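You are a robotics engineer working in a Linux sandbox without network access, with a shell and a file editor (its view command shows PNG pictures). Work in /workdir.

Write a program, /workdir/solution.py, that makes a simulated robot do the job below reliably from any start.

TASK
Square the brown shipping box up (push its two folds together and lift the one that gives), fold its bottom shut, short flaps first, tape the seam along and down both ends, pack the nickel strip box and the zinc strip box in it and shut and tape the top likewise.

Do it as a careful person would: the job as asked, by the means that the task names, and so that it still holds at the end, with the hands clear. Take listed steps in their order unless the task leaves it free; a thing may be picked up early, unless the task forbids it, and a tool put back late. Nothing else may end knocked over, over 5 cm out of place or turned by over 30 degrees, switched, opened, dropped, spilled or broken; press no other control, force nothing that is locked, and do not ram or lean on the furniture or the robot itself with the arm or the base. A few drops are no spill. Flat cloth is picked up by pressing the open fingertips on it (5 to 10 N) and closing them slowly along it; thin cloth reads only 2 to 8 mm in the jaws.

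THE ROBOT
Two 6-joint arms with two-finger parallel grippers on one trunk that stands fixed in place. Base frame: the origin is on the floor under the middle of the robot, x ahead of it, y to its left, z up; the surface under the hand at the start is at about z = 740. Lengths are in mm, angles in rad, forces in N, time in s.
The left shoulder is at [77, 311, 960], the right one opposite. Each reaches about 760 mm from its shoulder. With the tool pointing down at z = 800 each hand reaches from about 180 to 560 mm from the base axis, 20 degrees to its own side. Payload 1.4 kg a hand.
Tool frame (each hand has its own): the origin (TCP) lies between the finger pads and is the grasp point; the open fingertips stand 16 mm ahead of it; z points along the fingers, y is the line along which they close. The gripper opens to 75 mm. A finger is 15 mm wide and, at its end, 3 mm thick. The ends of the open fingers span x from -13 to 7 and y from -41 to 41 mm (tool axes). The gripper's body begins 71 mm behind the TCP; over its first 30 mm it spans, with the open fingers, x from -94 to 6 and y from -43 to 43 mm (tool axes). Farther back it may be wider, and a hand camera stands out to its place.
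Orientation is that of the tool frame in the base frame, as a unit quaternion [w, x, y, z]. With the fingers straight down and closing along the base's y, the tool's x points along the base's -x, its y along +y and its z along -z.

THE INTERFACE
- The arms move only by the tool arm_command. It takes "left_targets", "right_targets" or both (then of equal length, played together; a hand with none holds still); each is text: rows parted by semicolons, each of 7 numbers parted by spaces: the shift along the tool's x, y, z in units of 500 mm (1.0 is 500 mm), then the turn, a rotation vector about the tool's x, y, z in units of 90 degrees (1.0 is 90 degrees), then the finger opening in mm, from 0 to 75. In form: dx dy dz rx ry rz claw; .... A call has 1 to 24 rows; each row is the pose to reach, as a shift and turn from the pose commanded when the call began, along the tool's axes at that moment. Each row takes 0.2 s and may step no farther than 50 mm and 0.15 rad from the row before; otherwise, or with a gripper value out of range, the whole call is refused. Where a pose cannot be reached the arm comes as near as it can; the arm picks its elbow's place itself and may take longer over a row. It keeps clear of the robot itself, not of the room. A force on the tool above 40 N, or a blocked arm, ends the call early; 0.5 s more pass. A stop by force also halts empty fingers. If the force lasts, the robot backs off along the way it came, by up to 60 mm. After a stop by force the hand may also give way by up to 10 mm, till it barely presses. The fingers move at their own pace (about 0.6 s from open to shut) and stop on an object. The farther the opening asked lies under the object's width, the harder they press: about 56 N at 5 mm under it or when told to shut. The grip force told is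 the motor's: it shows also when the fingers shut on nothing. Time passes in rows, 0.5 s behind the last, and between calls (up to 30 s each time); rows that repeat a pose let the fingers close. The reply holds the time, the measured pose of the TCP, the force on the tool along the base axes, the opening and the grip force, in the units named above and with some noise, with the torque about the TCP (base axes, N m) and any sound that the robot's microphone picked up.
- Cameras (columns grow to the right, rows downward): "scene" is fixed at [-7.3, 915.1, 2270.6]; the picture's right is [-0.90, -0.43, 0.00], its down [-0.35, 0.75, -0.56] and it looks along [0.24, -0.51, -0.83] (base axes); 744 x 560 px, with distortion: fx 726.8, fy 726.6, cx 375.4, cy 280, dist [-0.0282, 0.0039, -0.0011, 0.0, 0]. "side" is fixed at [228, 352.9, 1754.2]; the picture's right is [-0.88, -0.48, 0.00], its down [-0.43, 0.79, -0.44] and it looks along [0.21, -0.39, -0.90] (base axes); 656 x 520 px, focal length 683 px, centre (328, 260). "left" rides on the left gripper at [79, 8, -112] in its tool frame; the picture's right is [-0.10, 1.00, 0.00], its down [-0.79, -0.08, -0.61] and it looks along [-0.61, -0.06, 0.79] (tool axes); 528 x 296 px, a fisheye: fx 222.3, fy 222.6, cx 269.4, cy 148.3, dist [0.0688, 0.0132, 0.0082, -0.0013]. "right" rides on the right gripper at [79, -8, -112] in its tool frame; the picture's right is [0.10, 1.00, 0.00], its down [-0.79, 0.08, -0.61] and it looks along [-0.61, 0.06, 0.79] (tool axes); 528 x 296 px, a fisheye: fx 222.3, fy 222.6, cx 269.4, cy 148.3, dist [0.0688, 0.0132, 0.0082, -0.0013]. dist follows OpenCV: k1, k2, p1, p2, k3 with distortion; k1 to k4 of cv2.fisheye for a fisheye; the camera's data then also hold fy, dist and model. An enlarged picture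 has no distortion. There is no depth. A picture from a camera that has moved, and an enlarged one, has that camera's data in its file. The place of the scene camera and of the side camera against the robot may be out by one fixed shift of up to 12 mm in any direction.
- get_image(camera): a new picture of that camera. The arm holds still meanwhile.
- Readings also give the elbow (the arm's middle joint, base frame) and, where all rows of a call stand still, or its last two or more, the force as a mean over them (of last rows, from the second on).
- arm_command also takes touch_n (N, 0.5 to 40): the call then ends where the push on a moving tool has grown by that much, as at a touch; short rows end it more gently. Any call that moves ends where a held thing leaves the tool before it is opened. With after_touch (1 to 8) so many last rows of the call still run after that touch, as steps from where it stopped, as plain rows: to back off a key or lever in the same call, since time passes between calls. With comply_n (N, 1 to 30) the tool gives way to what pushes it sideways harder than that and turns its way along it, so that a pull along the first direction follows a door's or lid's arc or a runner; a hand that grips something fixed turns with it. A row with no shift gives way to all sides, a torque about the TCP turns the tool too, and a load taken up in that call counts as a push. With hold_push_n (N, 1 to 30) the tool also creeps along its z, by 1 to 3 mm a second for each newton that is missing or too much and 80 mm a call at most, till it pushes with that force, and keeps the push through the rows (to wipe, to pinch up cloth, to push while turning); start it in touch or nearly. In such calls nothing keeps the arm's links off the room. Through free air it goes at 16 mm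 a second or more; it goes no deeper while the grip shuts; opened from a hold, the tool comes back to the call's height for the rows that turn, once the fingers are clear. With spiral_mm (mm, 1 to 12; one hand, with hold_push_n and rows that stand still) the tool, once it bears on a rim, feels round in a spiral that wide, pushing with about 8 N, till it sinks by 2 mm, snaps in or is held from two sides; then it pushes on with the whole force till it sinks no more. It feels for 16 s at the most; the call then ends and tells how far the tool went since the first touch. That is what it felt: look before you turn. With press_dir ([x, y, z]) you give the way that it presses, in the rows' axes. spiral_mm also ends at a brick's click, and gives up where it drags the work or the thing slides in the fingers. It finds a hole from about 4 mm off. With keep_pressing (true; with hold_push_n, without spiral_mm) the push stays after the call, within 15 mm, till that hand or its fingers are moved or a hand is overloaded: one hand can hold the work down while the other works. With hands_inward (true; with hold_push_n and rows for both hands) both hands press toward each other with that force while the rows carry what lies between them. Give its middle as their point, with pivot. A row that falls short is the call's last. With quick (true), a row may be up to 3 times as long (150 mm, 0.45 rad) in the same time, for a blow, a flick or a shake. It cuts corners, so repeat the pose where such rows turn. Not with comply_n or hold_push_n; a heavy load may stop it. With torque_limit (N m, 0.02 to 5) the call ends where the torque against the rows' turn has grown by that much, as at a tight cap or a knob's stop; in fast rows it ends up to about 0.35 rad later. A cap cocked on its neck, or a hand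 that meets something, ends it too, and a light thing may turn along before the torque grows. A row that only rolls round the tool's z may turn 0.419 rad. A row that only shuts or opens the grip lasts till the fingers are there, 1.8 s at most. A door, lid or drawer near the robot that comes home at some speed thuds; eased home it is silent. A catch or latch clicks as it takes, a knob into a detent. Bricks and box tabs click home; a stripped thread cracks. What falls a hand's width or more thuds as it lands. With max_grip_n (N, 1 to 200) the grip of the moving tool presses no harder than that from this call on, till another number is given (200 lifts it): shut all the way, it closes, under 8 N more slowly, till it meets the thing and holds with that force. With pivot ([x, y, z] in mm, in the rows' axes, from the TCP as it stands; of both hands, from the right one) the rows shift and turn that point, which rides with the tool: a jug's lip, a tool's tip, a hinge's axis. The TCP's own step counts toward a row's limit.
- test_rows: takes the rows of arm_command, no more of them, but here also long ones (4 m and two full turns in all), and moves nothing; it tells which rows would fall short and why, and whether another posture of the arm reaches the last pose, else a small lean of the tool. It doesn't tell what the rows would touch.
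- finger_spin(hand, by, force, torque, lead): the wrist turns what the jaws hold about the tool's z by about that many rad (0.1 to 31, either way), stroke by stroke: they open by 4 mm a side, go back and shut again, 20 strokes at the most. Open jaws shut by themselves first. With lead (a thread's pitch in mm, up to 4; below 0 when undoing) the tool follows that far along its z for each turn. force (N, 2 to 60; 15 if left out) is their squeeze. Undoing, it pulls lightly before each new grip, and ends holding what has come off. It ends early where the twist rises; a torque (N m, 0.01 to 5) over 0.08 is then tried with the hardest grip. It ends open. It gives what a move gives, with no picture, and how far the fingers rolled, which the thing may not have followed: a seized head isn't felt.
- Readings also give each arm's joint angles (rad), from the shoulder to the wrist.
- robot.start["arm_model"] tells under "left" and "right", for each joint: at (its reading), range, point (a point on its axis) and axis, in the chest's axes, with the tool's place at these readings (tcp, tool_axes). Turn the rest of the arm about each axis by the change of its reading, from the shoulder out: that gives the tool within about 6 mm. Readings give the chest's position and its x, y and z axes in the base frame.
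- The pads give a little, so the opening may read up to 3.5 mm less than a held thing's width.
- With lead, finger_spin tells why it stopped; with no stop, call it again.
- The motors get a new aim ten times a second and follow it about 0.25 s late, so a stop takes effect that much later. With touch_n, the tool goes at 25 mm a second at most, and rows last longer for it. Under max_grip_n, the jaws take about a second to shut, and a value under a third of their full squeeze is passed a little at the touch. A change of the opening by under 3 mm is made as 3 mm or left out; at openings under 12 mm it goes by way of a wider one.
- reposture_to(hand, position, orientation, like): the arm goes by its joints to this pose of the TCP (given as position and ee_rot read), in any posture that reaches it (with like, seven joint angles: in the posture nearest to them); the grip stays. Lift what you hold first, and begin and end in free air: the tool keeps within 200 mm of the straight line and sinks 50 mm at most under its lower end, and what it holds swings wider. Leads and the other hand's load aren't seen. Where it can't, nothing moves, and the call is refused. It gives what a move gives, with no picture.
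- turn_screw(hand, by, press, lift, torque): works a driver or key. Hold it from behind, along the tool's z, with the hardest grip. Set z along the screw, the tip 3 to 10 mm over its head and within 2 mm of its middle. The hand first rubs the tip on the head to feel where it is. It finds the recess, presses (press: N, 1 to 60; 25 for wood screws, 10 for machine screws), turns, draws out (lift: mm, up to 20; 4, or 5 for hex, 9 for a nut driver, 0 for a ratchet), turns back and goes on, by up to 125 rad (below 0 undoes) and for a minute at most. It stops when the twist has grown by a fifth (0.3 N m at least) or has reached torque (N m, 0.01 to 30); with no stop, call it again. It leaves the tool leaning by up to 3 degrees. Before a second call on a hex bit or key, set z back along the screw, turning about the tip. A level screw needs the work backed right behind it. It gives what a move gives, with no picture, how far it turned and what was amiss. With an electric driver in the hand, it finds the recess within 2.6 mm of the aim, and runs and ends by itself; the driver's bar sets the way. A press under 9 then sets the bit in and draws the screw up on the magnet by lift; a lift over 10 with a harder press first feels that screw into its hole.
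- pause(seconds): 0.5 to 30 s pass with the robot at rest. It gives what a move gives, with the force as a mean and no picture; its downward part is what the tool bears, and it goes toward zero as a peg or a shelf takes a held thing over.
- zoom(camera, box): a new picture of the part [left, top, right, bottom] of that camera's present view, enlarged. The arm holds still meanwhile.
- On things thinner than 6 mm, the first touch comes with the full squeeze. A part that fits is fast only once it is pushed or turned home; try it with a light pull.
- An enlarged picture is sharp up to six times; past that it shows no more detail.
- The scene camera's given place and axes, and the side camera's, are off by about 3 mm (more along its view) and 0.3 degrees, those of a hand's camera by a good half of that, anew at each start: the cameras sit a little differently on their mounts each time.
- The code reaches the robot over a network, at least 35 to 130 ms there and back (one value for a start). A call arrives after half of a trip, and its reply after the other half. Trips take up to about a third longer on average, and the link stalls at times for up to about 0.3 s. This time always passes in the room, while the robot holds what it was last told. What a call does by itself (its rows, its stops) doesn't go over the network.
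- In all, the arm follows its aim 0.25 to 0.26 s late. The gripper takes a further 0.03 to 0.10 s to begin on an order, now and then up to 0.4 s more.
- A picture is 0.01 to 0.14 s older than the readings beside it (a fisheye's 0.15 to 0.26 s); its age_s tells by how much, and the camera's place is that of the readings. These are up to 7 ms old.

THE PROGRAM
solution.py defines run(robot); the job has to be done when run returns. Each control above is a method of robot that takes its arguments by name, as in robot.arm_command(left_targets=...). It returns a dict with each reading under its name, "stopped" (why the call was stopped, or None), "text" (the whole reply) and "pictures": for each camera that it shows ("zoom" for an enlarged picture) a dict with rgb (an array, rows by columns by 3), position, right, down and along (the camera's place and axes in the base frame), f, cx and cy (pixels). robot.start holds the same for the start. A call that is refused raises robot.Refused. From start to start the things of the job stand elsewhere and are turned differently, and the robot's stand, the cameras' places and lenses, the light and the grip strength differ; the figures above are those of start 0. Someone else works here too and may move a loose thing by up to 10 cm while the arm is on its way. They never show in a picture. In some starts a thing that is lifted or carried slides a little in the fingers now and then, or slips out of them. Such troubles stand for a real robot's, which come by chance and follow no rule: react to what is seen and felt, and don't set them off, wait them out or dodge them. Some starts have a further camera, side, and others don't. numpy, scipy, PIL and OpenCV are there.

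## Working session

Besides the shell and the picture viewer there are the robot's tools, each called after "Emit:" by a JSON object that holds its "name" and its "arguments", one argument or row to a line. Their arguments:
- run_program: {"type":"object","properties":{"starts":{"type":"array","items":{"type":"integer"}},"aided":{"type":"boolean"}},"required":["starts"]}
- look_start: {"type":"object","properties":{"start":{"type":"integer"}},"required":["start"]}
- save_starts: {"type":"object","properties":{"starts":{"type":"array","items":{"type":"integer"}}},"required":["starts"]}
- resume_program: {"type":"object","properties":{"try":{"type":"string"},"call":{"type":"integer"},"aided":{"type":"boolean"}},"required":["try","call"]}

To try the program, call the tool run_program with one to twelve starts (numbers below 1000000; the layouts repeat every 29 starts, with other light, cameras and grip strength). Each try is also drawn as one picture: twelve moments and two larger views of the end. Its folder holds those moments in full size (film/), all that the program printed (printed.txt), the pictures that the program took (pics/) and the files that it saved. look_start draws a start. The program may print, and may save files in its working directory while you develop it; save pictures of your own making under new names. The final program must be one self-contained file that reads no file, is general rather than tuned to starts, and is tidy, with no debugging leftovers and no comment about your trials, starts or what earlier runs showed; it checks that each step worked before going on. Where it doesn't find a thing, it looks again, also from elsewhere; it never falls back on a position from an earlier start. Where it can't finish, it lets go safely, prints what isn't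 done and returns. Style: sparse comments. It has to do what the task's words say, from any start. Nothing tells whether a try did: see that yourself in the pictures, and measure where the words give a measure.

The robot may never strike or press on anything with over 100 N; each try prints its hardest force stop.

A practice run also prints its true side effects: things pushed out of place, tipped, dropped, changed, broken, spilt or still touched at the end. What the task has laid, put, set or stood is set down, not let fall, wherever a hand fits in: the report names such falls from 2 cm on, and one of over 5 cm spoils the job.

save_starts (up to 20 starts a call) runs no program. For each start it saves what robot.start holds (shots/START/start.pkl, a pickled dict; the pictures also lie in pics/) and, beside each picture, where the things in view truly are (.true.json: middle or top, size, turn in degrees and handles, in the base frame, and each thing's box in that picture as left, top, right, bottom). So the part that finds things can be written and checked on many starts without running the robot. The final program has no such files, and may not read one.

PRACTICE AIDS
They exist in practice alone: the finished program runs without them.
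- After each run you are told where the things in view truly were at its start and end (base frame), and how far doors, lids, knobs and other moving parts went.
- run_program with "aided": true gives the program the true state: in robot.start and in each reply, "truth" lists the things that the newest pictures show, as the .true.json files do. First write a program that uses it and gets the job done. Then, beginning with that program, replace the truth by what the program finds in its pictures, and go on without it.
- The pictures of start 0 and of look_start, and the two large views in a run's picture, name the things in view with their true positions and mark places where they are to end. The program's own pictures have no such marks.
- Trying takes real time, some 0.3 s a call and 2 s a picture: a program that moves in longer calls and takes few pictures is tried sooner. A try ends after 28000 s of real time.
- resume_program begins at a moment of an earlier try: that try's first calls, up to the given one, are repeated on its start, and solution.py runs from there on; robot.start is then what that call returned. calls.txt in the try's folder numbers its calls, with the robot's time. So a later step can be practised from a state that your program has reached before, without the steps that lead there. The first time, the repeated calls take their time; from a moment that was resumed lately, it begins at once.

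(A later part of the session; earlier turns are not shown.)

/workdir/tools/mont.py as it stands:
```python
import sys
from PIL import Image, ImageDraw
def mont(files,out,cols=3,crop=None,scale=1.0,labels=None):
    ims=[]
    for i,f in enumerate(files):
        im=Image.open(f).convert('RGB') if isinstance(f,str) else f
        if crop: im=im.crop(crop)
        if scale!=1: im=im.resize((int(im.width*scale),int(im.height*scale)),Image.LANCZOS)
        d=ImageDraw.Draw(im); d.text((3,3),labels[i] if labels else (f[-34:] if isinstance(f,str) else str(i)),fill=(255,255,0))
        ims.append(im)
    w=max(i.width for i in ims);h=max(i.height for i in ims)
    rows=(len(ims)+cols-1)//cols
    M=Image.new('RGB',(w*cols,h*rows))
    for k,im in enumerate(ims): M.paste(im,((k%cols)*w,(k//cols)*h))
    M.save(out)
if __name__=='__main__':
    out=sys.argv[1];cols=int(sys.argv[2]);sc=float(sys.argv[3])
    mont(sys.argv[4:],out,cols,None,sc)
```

View /workdir/view/a.png

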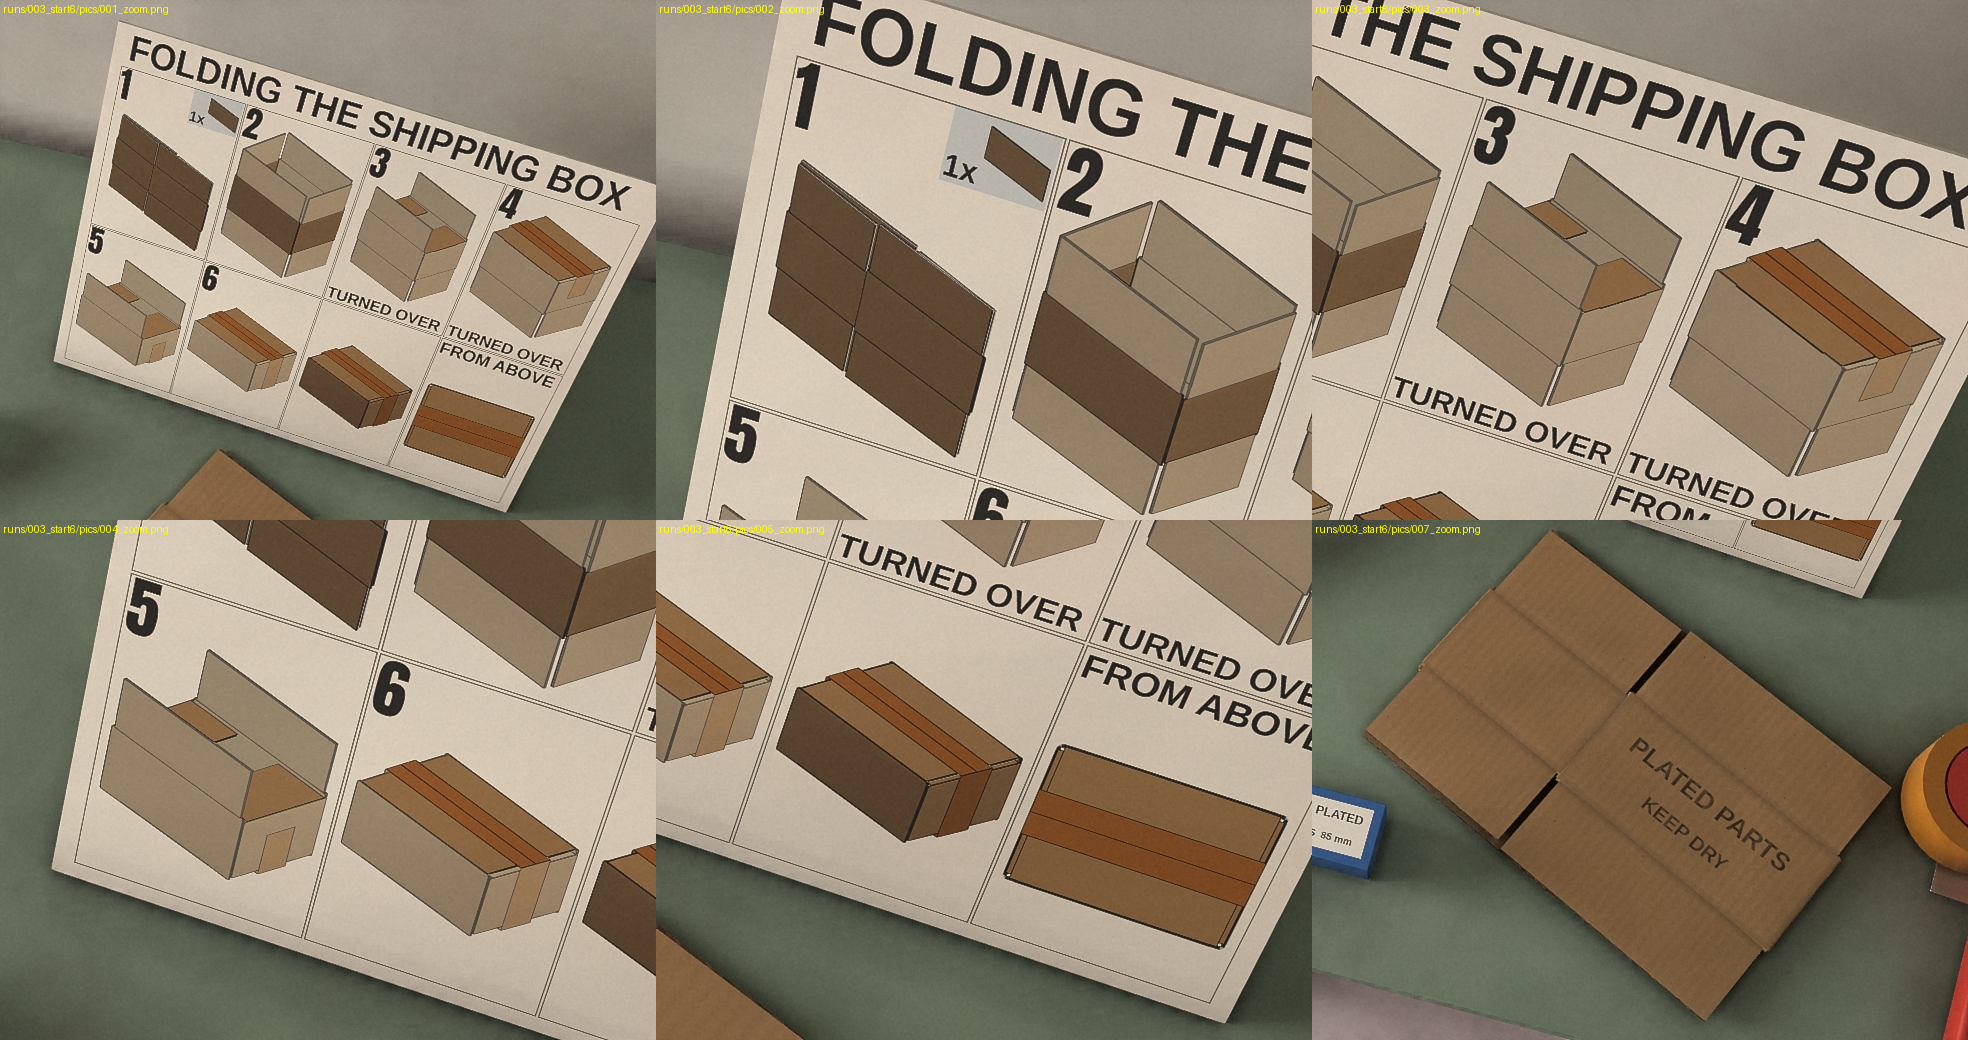

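View /workdir/view/b.png

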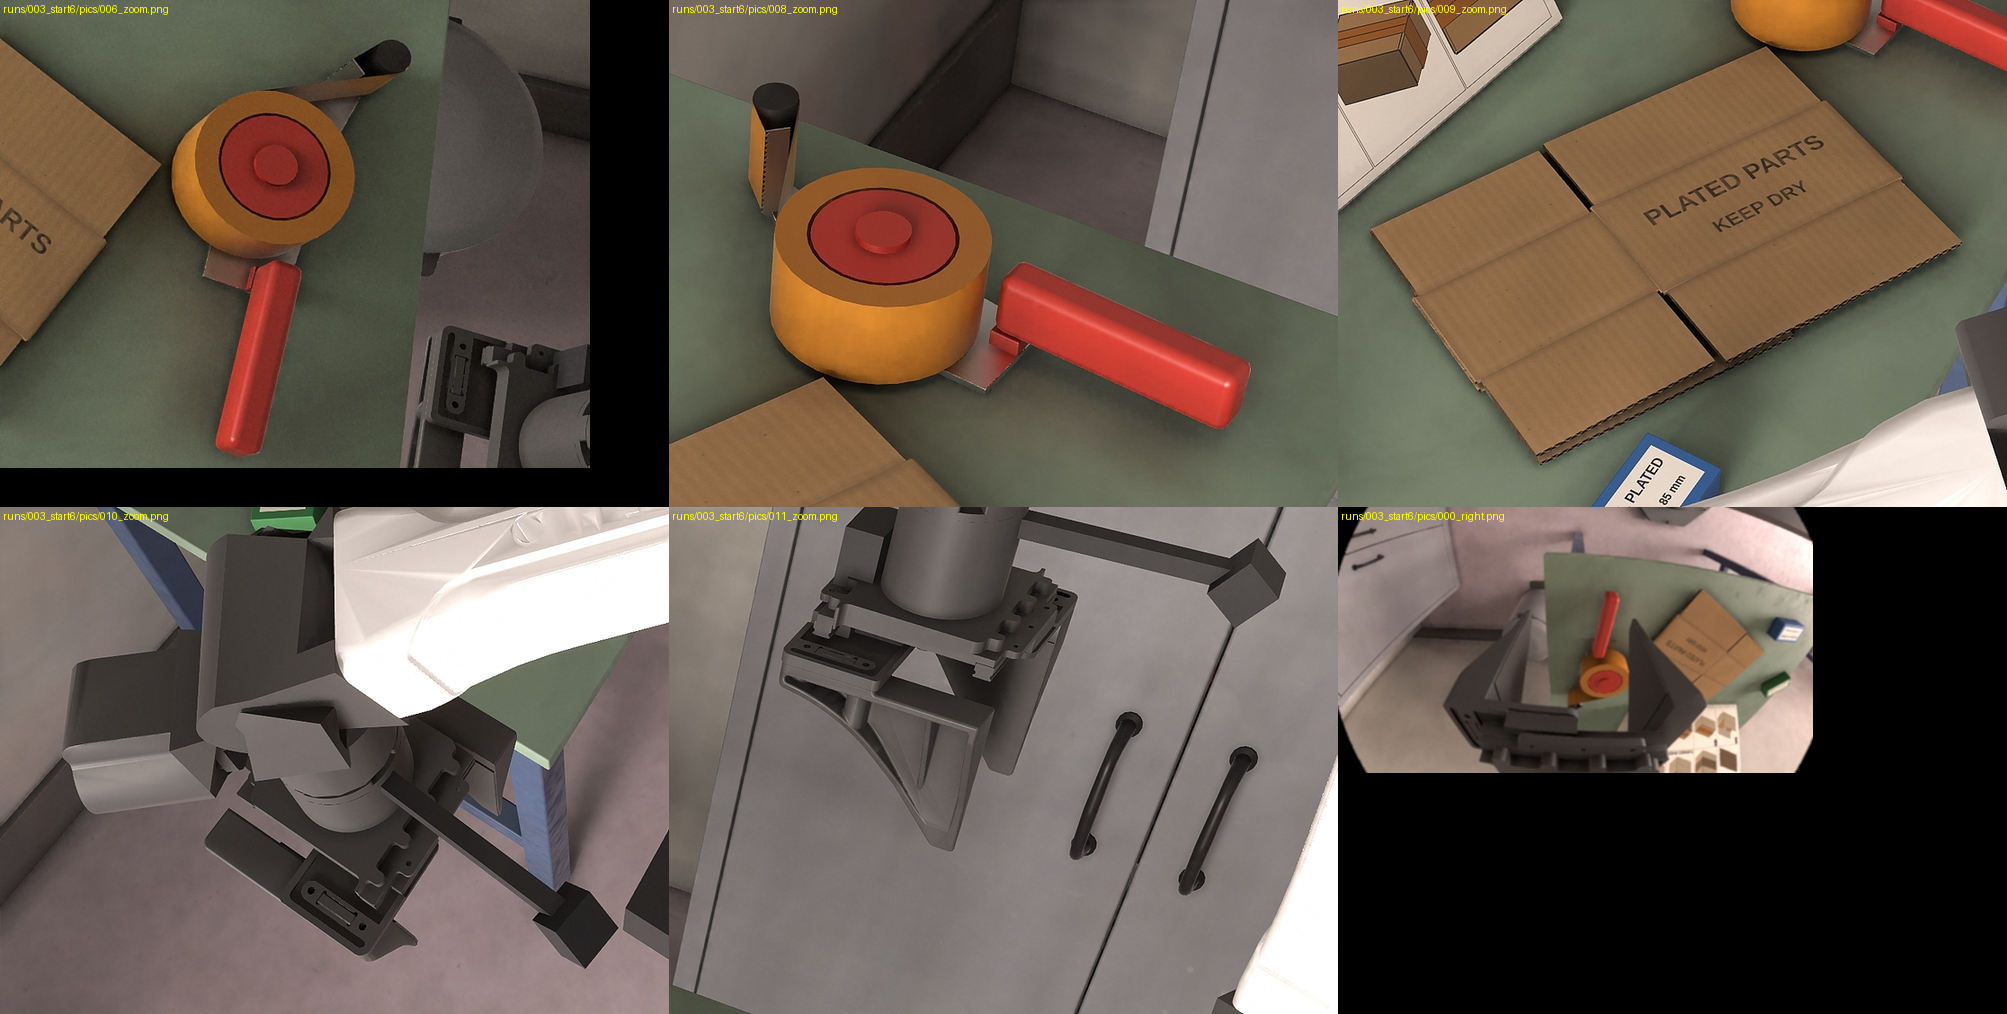

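```bash
cd /workdir; mkdir -p dev; cat > dev/geo.py <<'E'
import numpy as np, cv2, json, pickle
from scipy.spatial.transform import Rotation as Rot
def unit(v):
    v=np.asarray(v,float); return v/np.linalg.norm(v)
def rot(axis,a): return Rot.from_rotvec(unit(axis)*a).as_matrix()
def q2R(q): return Rot.from_quat([q[1],q[2],q[3],q[0]]).as_matrix()
def R2q(R):
    x,y,z,w=Rot.from_matrix(R).as_quat(); return [w,x,y,z]
def rv(R): return Rot.from_matrix(R).as_rotvec()
def camR(c): return np.array([c['right'],c['down'],c['along']],float)
def project(c,P):
    P=np.atleast_2d(np.asarray(P,float))
    X=(P-np.asarray(c['position']))@camR(c).T
    f=c['f'];fy=c.get('fy',f)
    if c.get('model')=='fisheye':
        r=np.hypot(X[:,0],X[:,1])+1e-9; th=np.arctan2(r,X[:,2]);k=c['dist']
        d=th*(1+k[0]*th**2+k[1]*th**4+k[2]*th**6+k[3]*th**8)
        x=X[:,0]/r*d;y=X[:,1]/r*d
    else:
        x=X[:,0]/X[:,2];y=X[:,1]/X[:,2]
        if c.get('dist') is not None:
            k1,k2,p1,p2,k3=c['dist'];r2=x*x+y*y;s=1+k1*r2+k2*r2**2+k3*r2**3
            x,y=x*s+2*p1*x*y+p2*(r2+2*x*x),y*s+p1*(r2+2*y*y)+2*p2*x*y
    return np.c_[x*f+c['cx'],y*fy+c['cy']]
def rays(c,uv):
    uv=np.atleast_2d(np.asarray(uv,float));f=c['f'];fy=c.get('fy',f)
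    x=(uv[:,0]-c['cx'])/f;y=(uv[:,1]-c['cy'])/fy
    if c.get('model')=='fisheye':
        d=np.hypot(x,y)+1e-9;k=c['dist'];th=d.copy()
        for _ in range(12):
            th-=(th*(1+k[0]*th**2+k[1]*th**4+k[2]*th**6+k[3]*th**8)-d)/(1+3*k[0]*th**2+5*k[1]*th**4+7*k[2]*th**6+9*k[3]*th**8)
        D=np.c_[x/d*np.sin(th),y/d*np.sin(th),np.cos(th)]
    else:
        if c.get('dist') is not None:
            u=cv2.undistortPoints(np.c_[x,y].reshape(-1,1,2),np.eye(3),np.array(c['dist'],float)).reshape(-1,2);x,y=u.T
        D=np.c_[x,y,np.ones_like(x)];D/=np.linalg.norm(D,axis=1,keepdims=True)
    return D@camR(c)
def onz(c,uv,z):
    D=rays(c,uv);p=np.asarray(c['position'],float)
    return p+D*((z-p[2])/D[:,2])[:,None]
def load(path):
    c=json.load(open(path.replace('.png','.json')));c['rgb']=cv2.imread(path)[:,:,::-1].copy();return c
def topview(c,z,x0=50,x1=950,y0=-750,y1=450,s=1.0):
    xs=np.arange(x1,x0,-s);ys=np.arange(y1,y0,-s)
    X,Y=np.meshgrid(xs,ys,indexing='ij')
    uv=project(c,np.c_[X.ravel(),Y.ravel(),np.full(X.size,z)]).astype(np.float32)
    return cv2.remap(c['rgb'],uv[:,0].reshape(X.shape),uv[:,1].reshape(X.shape),cv2.INTER_LINEAR)
class Chain:
    def __init__(s,m):
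        k=[0,1,3,4,5,6]
        s.at=np.array(m['at'])[k];s.ax=np.array([unit(m['axis'][i]) for i in k]);s.pt=np.array(m['point'])[k]+[0,0,960]
        s.lo,s.hi=np.array(m['range'])[k].T
        s.p=np.array(m['tcp'])+[0,0,960];U,_,V=np.linalg.svd(np.array(m['tool_axes']).T);s.R=U@V
    def fk(s,q,full=False):
        R=np.eye(3);t=np.zeros(3);A=[];P=[]
        for i in range(6):
            A.append(R@s.ax[i]);P.append(R@s.pt[i]+t)
            Ri=cv2.Rodrigues(s.ax[i]*(q[i]-s.at[i]))[0]
            t=R@(s.pt[i]-Ri@s.pt[i])+t;R=R@Ri
        p=R@s.p+t;R=R@s.R
        return (p,R,np.array(A),np.array(P)) if full else (p,R)
    def ik(s,p,R,q0,it=60):
        q=np.array(q0,float)
        for _ in range(it):
            pp,RR,A,P=s.fk(q,True)
            e=np.r_[(p-pp)/200,cv2.Rodrigues(R@RR.T)[0].ravel()]
            if np.abs(e).max()<1e-4:break
            J=np.r_[np.cross(A,pp-P).T/200,A.T]
            d=np.linalg.solve(J.T@J+1e-3*np.eye(6),J.T@e)
            q=np.clip(q+d*min(1,.4/np.abs(d).max()),s.lo,s.hi)
        return q,np.linalg.norm(e[:3])*200,np.linalg.norm(e[3:])
E
python3 - <<'E'
import sys;sys.path.insert(0,'dev');sys.path.insert(0,'tools')
from geo import *
from mont import mont
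from PIL import Image
np.set_printoptions(precision=2,suppress=True,linewidth=150)
for st in (0,1,2):
  s=pickle.load(open(f'shots/{st}/start.pkl','rb'))
  for h in('left','right'):
    c=Chain(s['arm_model'][h])
    p,R,A,P=c.fk([0,0,np.pi/2,np.pi/2,np.pi/2,0],True)
    print(h,p,R.T.ravel());print(np.c_[A,P]) if st==0 else None
ims=[];lab=[]
for st in range(29):
    c=load(f'shots/{st}/pics/000_side.png')
    im=topview(c,740,0,1000,-800,500,3).copy()
    for x in range(0,1000,100): cv2.line(im,(0,(1000-x)//3),(im.shape[1],(1000-x)//3),(90,90,90),1)
    for y in range(-800,500,100): cv2.line(im,((500-y)//3,0),((500-y)//3,im.shape[0]),(90,90,90) if y else (255,0,0),1)
    ims.append(Image.fromarray(im));lab.append(str(st))
mont(ims[:16],'view/a.png',4,labels=lab[:16]);mont(ims[16:],'view/b.png',4,labels=lab[16:])
E
```

```text
left [ 280.99  299.99 1043.68] [-1.  0. -0.  0.  1. -0.  0. -0. -1.]
[[   0.      0.     -1.     60.    300.    919.1 ]
 [  -0.      1.      0.     79.95  299.96  960.  ]
 [  -0.      1.     -0.     79.97  300.02 1224.04]
 [  -0.      1.     -0.    325.01  300.03 1284.03]
 [   1.     -0.      0.    364.5   299.97 1210.01]
 [  -0.      0.      1.    324.98  299.99 1174.71]]
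right [ 280.98 -299.99 1043.72] [-1.  0. -0.  0.  1. -0.  0. -0. -1.]
[[   0.      0.      1.     60.   -300.    919.1 ]
 [   0.      1.      0.     80.01 -299.99  960.  ]
 [   0.      1.      0.     80.   -300.   1224.  ]
 [   0.      1.      0.    325.05 -299.95 1283.97]
 [  -1.     -0.      0.    364.5  -299.98 1210.  ]
 [   0.     -0.     -1.    325.05 -299.98 1174.76]]
left [ 281.04  299.96 1043.71] [-1.  0. -0.  0.  1.  0.  0.  0. -1.]
right [ 280.94 -299.99 1043.73] [-1.  0.  0.  0.  1. -0. -0. -0. -1.]
left [ 280.98  299.95 1043.72] [-1.  0. -0.  0.  1.  0.  0.  0. -1.]
right [ 280.96 -299.95 1043.7 ] [-1. -0.  0. -0.  1. -0. -0. -0. -1.]
```

View /workdir/view/a.png

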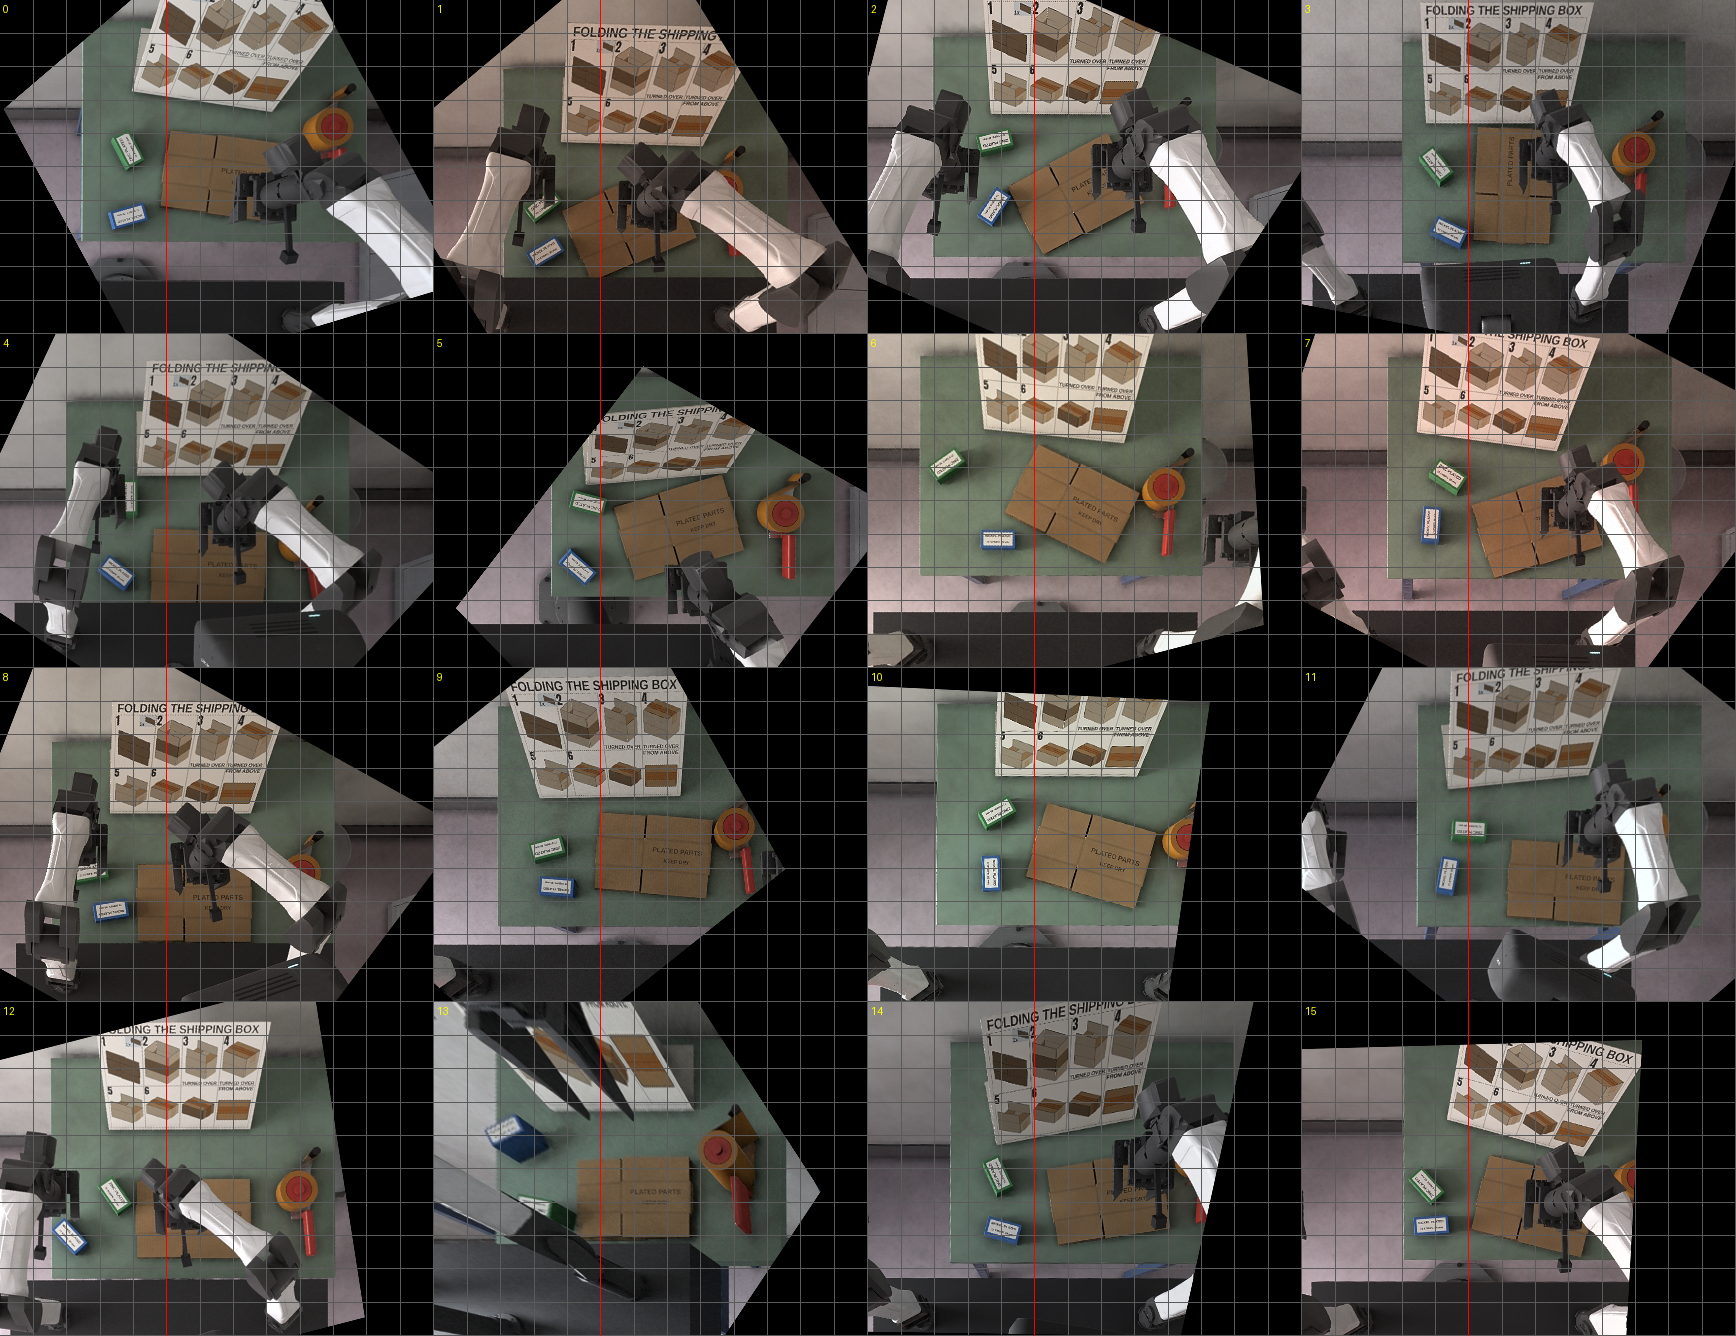

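View /workdir/view/b.png

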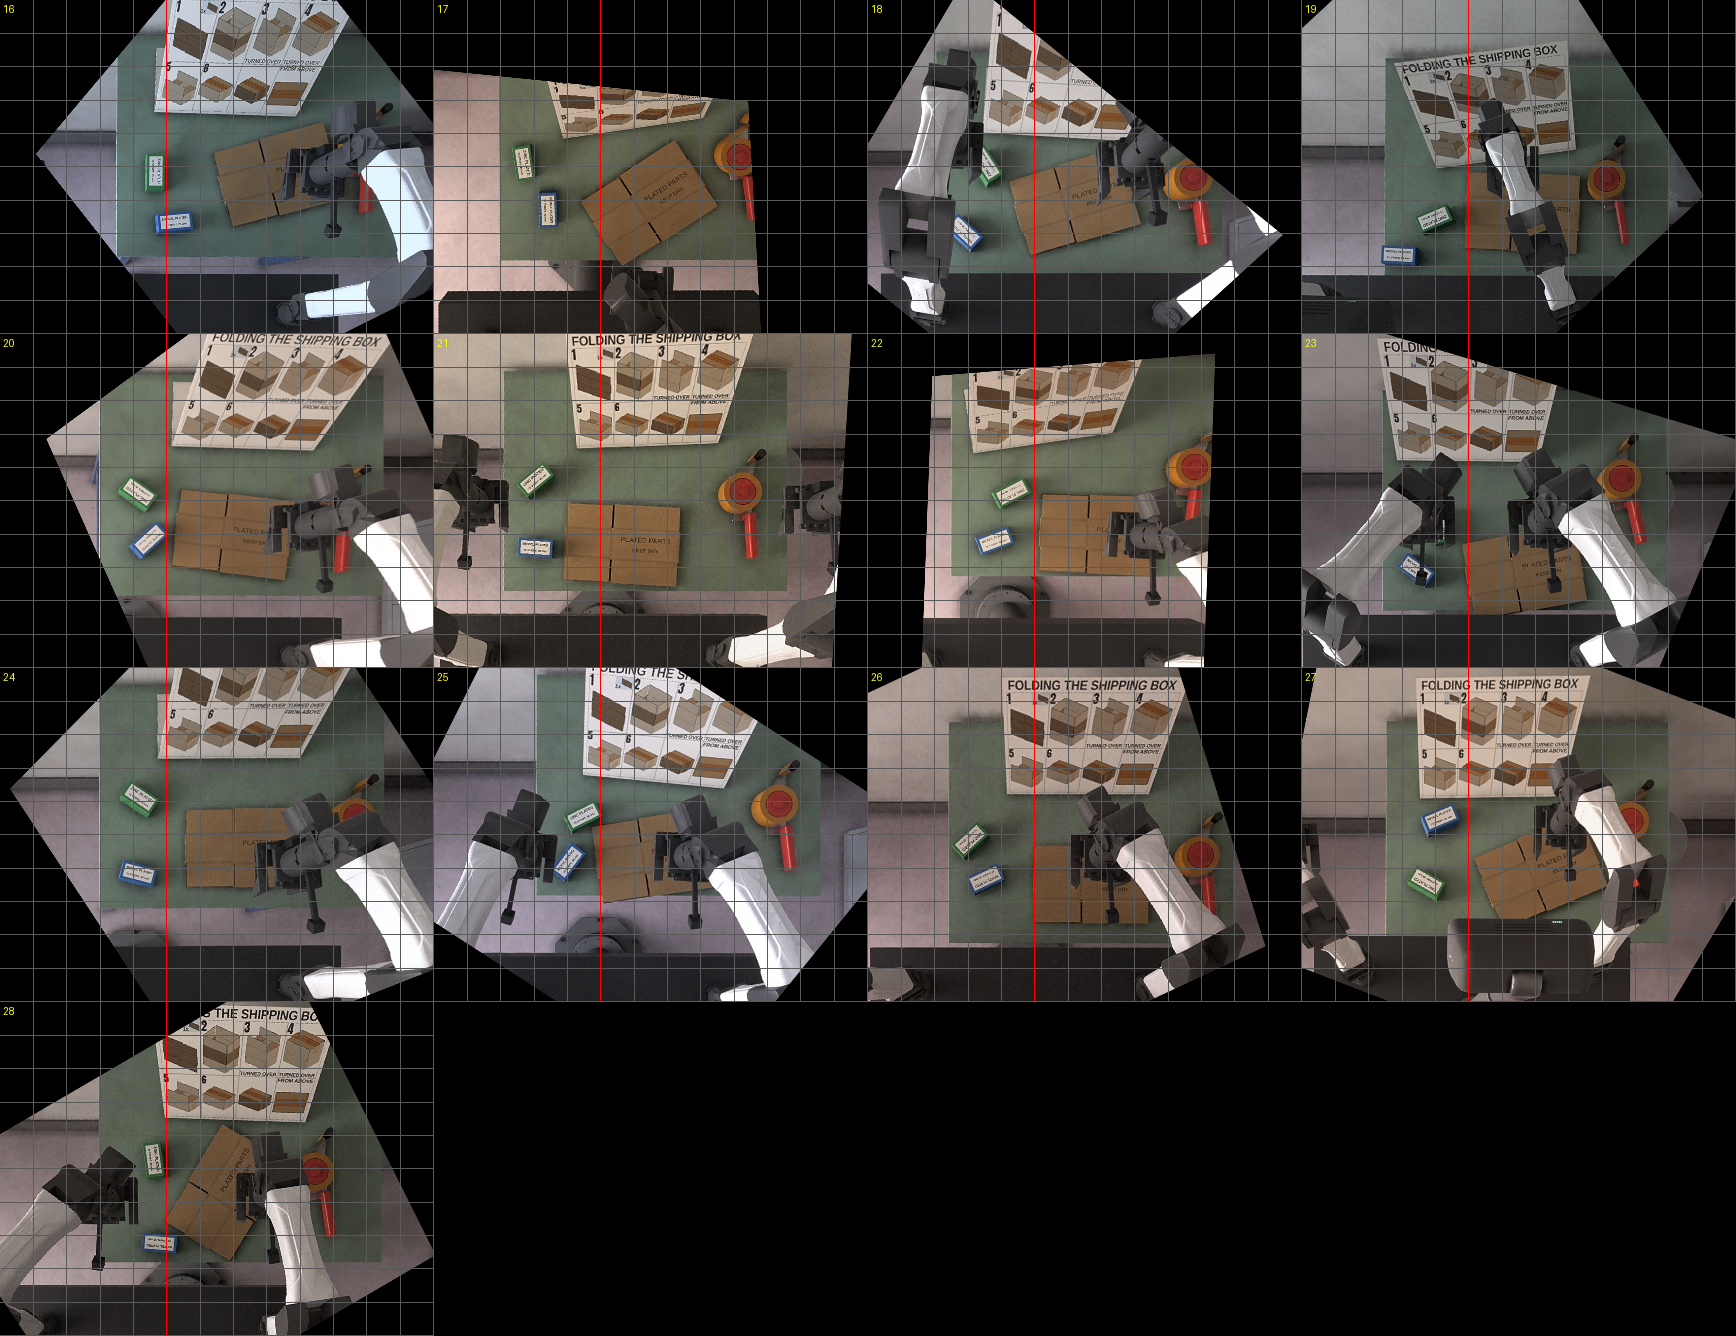

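```bash
cd /workdir; cat > dev/mot.py <<'E'
from geo import *
import time
np.set_printoptions(precision=2,suppress=True,linewidth=170)
X,Y,Z=np.eye(3)
DOWN=np.diag([-1.,1,-1])
D=np.radians
def V(*a): return np.array(a,float)
def Rz(d): return rot(Z,D(d))
def Rx(d): return rot(X,D(d))
def Ry(d): return rot(Y,D(d))
MODEL=pickle.load(open('/workdir/shots/0/start.pkl','rb'))['arm_model']
class Hand:
    def __init__(s,name,r):
        s.name=name;s.chain=Chain(MODEL[name]);s.read(r);s.sync();s.claw=float(np.clip(round(s.gap),0,75))
        if r[name+'_grasp_force']>5: s.claw=0.
    def read(s,r):
        n=s.name;s.p=V(*r[n+'_position']);s.R=q2R(r[n+'_ee_rot']);s.q=V(*r[n+'_joint angles'])[[0,1,3,4,5,6]]
        s.f=V(*r.get(n+'_mean force',r[n+'_force']));s.tq=V(*r[n+'_torque']);s.gap=r[n+'_finger_gap'];s.grip=r[n+'_grasp_force']
    def sync(s): s.cp=s.p.copy();s.cR=s.R.copy()
    def __str__(s):
        return f"{s.name[0]} p{s.p.round(1)} dp{(s.p-s.cp).round(1)} dR{np.degrees(rv(s.R@s.cR.T)).round(1)} f{s.f.round(1)} tq{s.tq} gap{s.gap} g{s.grip} q{s.q}"
class Bot:
    def __init__(s,robot):
        s.robot=robot;s.r=robot.start;s.L=Hand('left',s.r);s.R=Hand('right',s.r);s.truth={};s.n=0;s.take(s.r);s.verbose=True
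    def take(s,r):
        if 'left_position' in r: s.r=r;s.L.read(r);s.R.read(r)
        for t in r.get('truth',[]): s.truth[t['name'].replace('brown shipping ','')]=t
        return r
    def call(s,name,**k):
        s.n+=1;return s.take(getattr(s.robot,name)(**k))
    def pic(s,cam): return s.call('get_image',camera=cam)['pictures'][cam]
    def zoom(s,cam,box): return s.call('zoom',camera=cam,box=[float(b) for b in box])['pictures']['zoom']
    def zoomat(s,cam,P,size):
        c=s.cams[cam];u=project(c,P)[0];h=size/2*c['f']/np.linalg.norm(P-c['position'])
        return s.zoom(cam,[u[0]-h*1.3,u[1]-h,u[0]+h*1.3,u[1]+h])
    def repost(s,h,p,R,q=None):
        k={} if q is None else {'like':[float(v) for v in np.insert(q,2,0)]}
        r=s.call('reposture_to',hand=h.name,position=[float(v) for v in p],orientation=[float(v) for v in R2q(R)],**k)
        h.cp=V(*p);h.cR=R.copy()
        if s.verbose: print(s.n,'repost',r['stopped'],h)
    def move(s,left=None,right=None,step=40,turn=0.12,hold=0,tag='',**k):
        paths={h:(w if isinstance(w,list) else [w]) for h,w in((s.L,left),(s.R,right)) if w is not None}
        m=max(len(w) for w in paths.values());rows={h:[] for h in paths};cur={h:(h.cp,h.cR,h.claw) for h in paths}
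        for i in range(m):
            nx={};n=1
            for h,w in paths.items():
                t=tuple(w[min(i,len(w)-1)])+(None,None);t=[cur[h][j] if t[j] is None else t[j] for j in range(3)];t[0]=V(*t[0]);nx[h]=t
                n=max(n,int(np.ceil(np.linalg.norm(t[0]-cur[h][0])/step-1e-6)),int(np.ceil(np.linalg.norm(rv(t[1]@cur[h][1].T))/turn-1e-6)))
            for h in paths:
                a,b=cur[h],nx[h];w=rv(b[1]@a[1].T)
                for j in range(1,n+1): rows[h].append((a[0]+(b[0]-a[0])*j/n,Rot.from_rotvec(w*j/n).as_matrix()@a[1],b[2]))
            cur=nx
        for h in rows: rows[h]+=[rows[h][-1]]*hold
        N=len(next(iter(rows.values())));per=int(np.ceil(N/np.ceil(N/24)))
        for i in range(0,N,per):
            a={}
            for h in rows:
                a[h.name+'_targets']='; '.join(' '.join('%.5f'%v for v in np.r_[h.cR.T@(p-h.cp)/500,rv(h.cR.T@R)/(np.pi/2),c]) for p,R,c in rows[h][i:i+per])
            t0=time.time();r=s.call('arm_command',**a,**k)
            for h in rows: h.cp,h.cR,h.claw=rows[h][i:i+per][-1]
            if s.verbose:
                ex={a:b for a,b in r.items() if not a.startswith(('left','right','chest')) and a not in('text','truth','pictures','stopped','t')}
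                print(s.n,tag,'t',r['t'],'real %.1f'%(time.time()-t0),r['stopped'] or '',ex or '')
                for h in rows: print('   ',h)
            if r['stopped']:
                for h in rows: h.sync()
                return r
        return r
    def show(s,*names):
        for k,t in s.truth.items():
            if not names or any(n in k for n in names): print('   T',k,{a:b for a,b in t.items() if a in('centre','yaw','tilt','now','handles','foot_top_z')})
    def angles(s):
        print('   A',{k[4:]:t['now'] for k,t in s.truth.items() if 'now' in t},{a:s.truth['box'][a] for a in('centre','yaw','tilt')})
E
cat > solution.py <<'E'
import sys;sys.path.insert(0,'/workdir/dev')
from mot import *
def run(robot):
    b=Bot(robot);L,R=b.L,b.R
    b.cams=robot.start['pictures']
    print(L);print(R)
    g=b.truth['red tape gun'];c=V(*g['centre']);Rg=Rz(g['yaw'])
    b.repost(R,V(350,-400,950),DOWN)
    print(b.r['text'])
    for off,z,yaw in (((130,-30),830,0),((130,-110),830,0),((60,60),850,-30),((170,-40),830,0),((100,-120),830,60)):
        p=c+Rg@V(*off,0);p[2]=z
        b.move(right=(p,Rz(yaw)@DOWN))
        im=b.pic('right');b.cams['right']=im
        b.zoomat('right',c+Rg@V(125,-40,0),110)
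        b.show('gun')
    b.move(right=(V(350,-400,950),DOWN))
    b.move(right=(V(350,-200,950),DOWN))
    b.move(right=(V(350,0,950),DOWN))
    b.move(right=(V(350,0,850),DOWN))
    b.move(right=(V(350,0,850),DOWN),hold=3)
    b.move(right=(V(350,0,950),DOWN))
    b.move(right=(V(350,0,950),DOWN),hold=3)
    b.move(right=(V(350,0,900),DOWN,0),hold=3)
    b.move(right=(V(350,0,800),DOWN,0),hold=3)
    r=b.move(right=(V(350,0,730),DOWN,0),touch_n=6,step=10)
    print(r['text'])
    b.move(right=(None,None,0),hold=3)
    b.move(right=(R.cp+Z*50,None,0),hold=3)
    b.move(right=(R.cp-Z*50,None,0),hold=3)
    r=b.move(right=(None,None,0),hold=10,hold_push_n=10)
    print(r['text'])
    b.move(right=(R.cp+Z*50,None,0),hold=3)
    r=b.move(right=(V(750,0,850),None,0),hold=3)
    print(r['text'])
    r=b.move(right=(V(350,0,850),None,0),hold=3)
    print(r['text'])
E
```

```text
(no output)
```

Emit:
{"name": "run_program", "arguments": {
  "starts": [12],
  "aided": true
}}

```text
start 12: the program crashed; ended at 5 s after 7 calls; force stops 0; side effects: none; picture: runs/004_start12/film.png
truly, at the start (base frame, mm): brown shipping box middle [350.0, -5.0, 742.0], turned -90.0 degrees; nickel strip box middle [296.0, 288.0, 758.0], turned -137.0 degrees; brown shipping box inside top [310.0, -5.0, 813.0], turned -90.0 degrees; zinc strip box middle [416.0, 156.0, 758.0], turned -145.0 degrees; brown shipping box left bottom flap middle [273.0, 25.0, 748.0], turned to 0.0 degrees (shut 90.0, open 0.0); brown shipping box front bottom flap middle [269.0, -5.0, 742.0], turned to 0.0 degrees (shut 90.0, open 0.0); brown shipping box left wall middle [350.0, 25.0, 748.0], turned to 2.0 degrees (shut 90.0, open 0.0); brown shipping box back bottom flap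 middle [269.0, -145.0, 751.0], turned to 0.0 degrees (shut 90.0, open 0.0); brown shipping box back wall middle [350.0, -145.0, 751.0], turned to 178.0 degrees (shut 90.0, open 0.0); brown shipping box left top flap middle [427.0, 25.0, 748.0], turned to 0.0 degrees (shut 90.0, open 0.0); brown shipping box front top flap middle [431.0, -5.0, 742.0], turned to 0.0 degrees (shut 90.0, open 0.0); brown shipping box back top flap middle [431.0, -145.0, 751.0], turned to 0.0 degrees (shut 90.0, open 0.0); red tape gun middle [389.0, -388.0, 769.0], turned 5.0 degrees; box leaflet middle [714.0, -35.0, 873.0], turned -90.0 degrees
truly, at the end (base frame, mm): brown shipping box middle [350.0, -5.0, 742.0], turned -90.0 degrees; nickel strip box middle [296.0, 288.0, 758.0], turned -137.0 degrees; brown shipping box inside top [310.0, -5.0, 813.0], turned -90.0 degrees; zinc strip box middle [416.0, 156.0, 758.0], turned -145.0 degrees; red tape gun middle [389.0, -388.0, 769.0], turned 5.0 degrees; brown shipping box right top flap middle [428.0, -175.0, 744.0], turned to -0.0 degrees (shut 90.0, open 0.0); brown shipping box back top flap middle [431.0, -145.0, 751.0], turned to 0.0 degrees (shut 90.0, open 0.0); brown shipping box right wall middle [350.0, -175.0, 744.0], turned to 2.0 degrees (shut 90.0, open 0.0); brown shipping box back wall middle [350.0, -145.0, 751.0], turned to 178.0 degrees (shut 90.0, open 0.0); brown shipping box left bottom flap middle [273.0, 25.0, 748.0], turned to 0.0 degrees (shut 90.0, open 0.0); brown shipping box left wall middle [350.0, 25.0, 748.0], turned to 2.0 degrees (shut 90.0, open 0.0); brown shipping box left top flap middle [427.0, 25.0, 748.0], turned to 0.0 degrees (shut 90.0, open 0.0); brown shipping box front bottom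 flap middle [269.0, -5.0, 742.0], turned to 0.0 degrees (shut 90.0, open 0.0); brown shipping box back bottom flap middle [269.0, -145.0, 751.0], turned to 0.0 degrees (shut 90.0, open 0.0); brown shipping box front top flap middle [431.0, -5.0, 742.0], turned to 0.0 degrees (shut 90.0, open 0.0); box leaflet middle [714.0, -35.0, 873.0], turned -90.0 degrees
truly, parts that move: brown shipping box left bottom flap turns from 90 (shut) to 0 (open) degrees: 0 at the start, 0 to 0 on the way, 0 at the end; brown shipping box front bottom flap turns from 90 (shut) to 0 (open) degrees: 0 at the start, 0 to 0 on the way, 0 at the end; brown shipping box left wall turns from 90 (shut) to 0 (open) degrees: 2 at the start, 2 to 2 on the way, 2 at the end; brown shipping box back bottom flap turns from 90 (shut) to 0 (open) degrees: 0 at the start, 0 to 0 on the way, 0 at the end; brown shipping box back wall turns from 90 (shut) to 0 (open) degrees: 178 at the start, 178 to 178 on the way, 178 at the end; brown shipping box left top flap turns from 90 (shut) to 0 (open) degrees: 0 at the start, 0 to 0 on the way, 0 at the end; brown shipping box front top flap turns from 90 (shut) to 0 (open) degrees: 0 at the start, 0 to 0 on the way, 0 at the end; brown shipping box back top flap turns from 90 (shut) to 0 (open) degrees: 0 at the start, 0 to 0 on the way, 0 at the end
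[-0.3  1.  -2.7] f[ 5.1 -1.5  1.3] tq[-0.01  0.02 -0.02] gap75.0 g0.1 q[-0.29  0.33  1.58  1.25  1.58 -0.24]
t: 1.6
left_position: [297.7, 263.4, 1025.0]
left_ee_rot: [0.007, 0.003, 1.0, -0.002]
left_force: [0.7, 0.1, -1.0]
left_torque: [-0.02, 0.0, 0.02]
left_finger_gap: 75.0
left_grasp_force: 0.1
left_joint angles: [0.129, 0.044, 0.0, 1.599, 1.484, 1.569, 0.122]
left_elbow: [90.9, 296.0, 1224.1]
right_position: [352.1, -401.1, 945.8]
right_ee_rot: [-0.009, 0.024, 1.0, -0.003]
right_force: [5.1, -1.5, 1.3]
right_torque: [-0.01, 0.02, -0.02]
right_finger_gap: 75.0
right_grasp_force: 0.1
right_joint angles: [-0.293, 0.325, 0.0, 1.585, 1.248, 1.581, -0.243]
right_elbow: [159.9, -329.9, 1209.9]
chest position: [0.1, 0.0, 960.0]
chest axes: [[1.0, -0.0001, 0.0], [0.0001, 1.0, 0.0], [0.0, 0.0, 1.0]]
2  t 3.4 real 0.5  
    r p[ 529.4 -411.7  833.4] dp[ 8.3 -5.1  3.4] dR[-1.1 -2.9  0.7] f[-7.4  1.4 -1.3] tq[-0.09 -0.03  0.07] gap75.0 g0.1 q[-0.21  1.14  0.65  1.3   1.58 -0.22]
   T red tape gun {'centre': [389.0, -388.0, 769.0], 'yaw': 5.0, 'tilt': 0, 'foot_top_z': [740.0, 798.0], 'handles': [[297.0, -413.0, 769.0]]}
5  t 4.6 real 0.3  
    r p[ 558.6 -447.1  829.8] dp[30.5 39.2 -0.2] dR[-2.9 -8.8 -1.1] f[-3.6  1.  -0.6] tq[-0.1  -0.54 -0.09] gap75.0 g0.0 q[-0.26  1.31  0.31  1.36  1.58 -0.24]
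Traceback (most recent call last):
  File "solution.py", line 14, in run
    b.zoomat('right',c+Rg@V(125,-40,0),110)
    ~~~~~~~~^^^^^^^^^^^^^^^^^^^^^^^^^^^^^^^
  File "/workdir/dev/mot.py", line 35, in zoomat
    return s.zoom(cam,[u[0]-h*1.3,u[1]-h,u[0]+h*1.3,u[1]+h])
           ~~~~~~^^^^^^^^^^^^^^^^^^^^^^^^^^^^^^^^^^^^^^^^^^^
  File "/workdir/dev/mot.py", line 32, in zoom
    def zoom(s,cam,box): return s.call('zoom',camera=cam,box=[float(b) for b in box])['pictures']['zoom']
                                ~~~~~~^^^^^^^^^^^^^^^^^^^^^^^^^^^^^^^^^^^^^^^^^^^^^^^
  File "/workdir/dev/mot.py", line 30, in call
    s.n+=1;return s.take(getattr(s.robot,name)(**k))
                         ~~~~~~~~~~~~~~~~~~~~~^^^^^
Refused: -26.71363883381703 is not a number from 0 to 296
```

```bash
cd /workdir; ls runs/004_start12/pics; python3 tools/mont.py view/b.png 3 1.2 runs/004_start12/pics/00[1-9]*.png
```

```text
000_left.json
000_left.png
000_right.json
000_right.png
000_scene.json
000_scene.png
000_side.json
000_side.png
003_right.json
003_right.png
004_zoom.json
004_zoom.png
006_right.json
006_right.png
```

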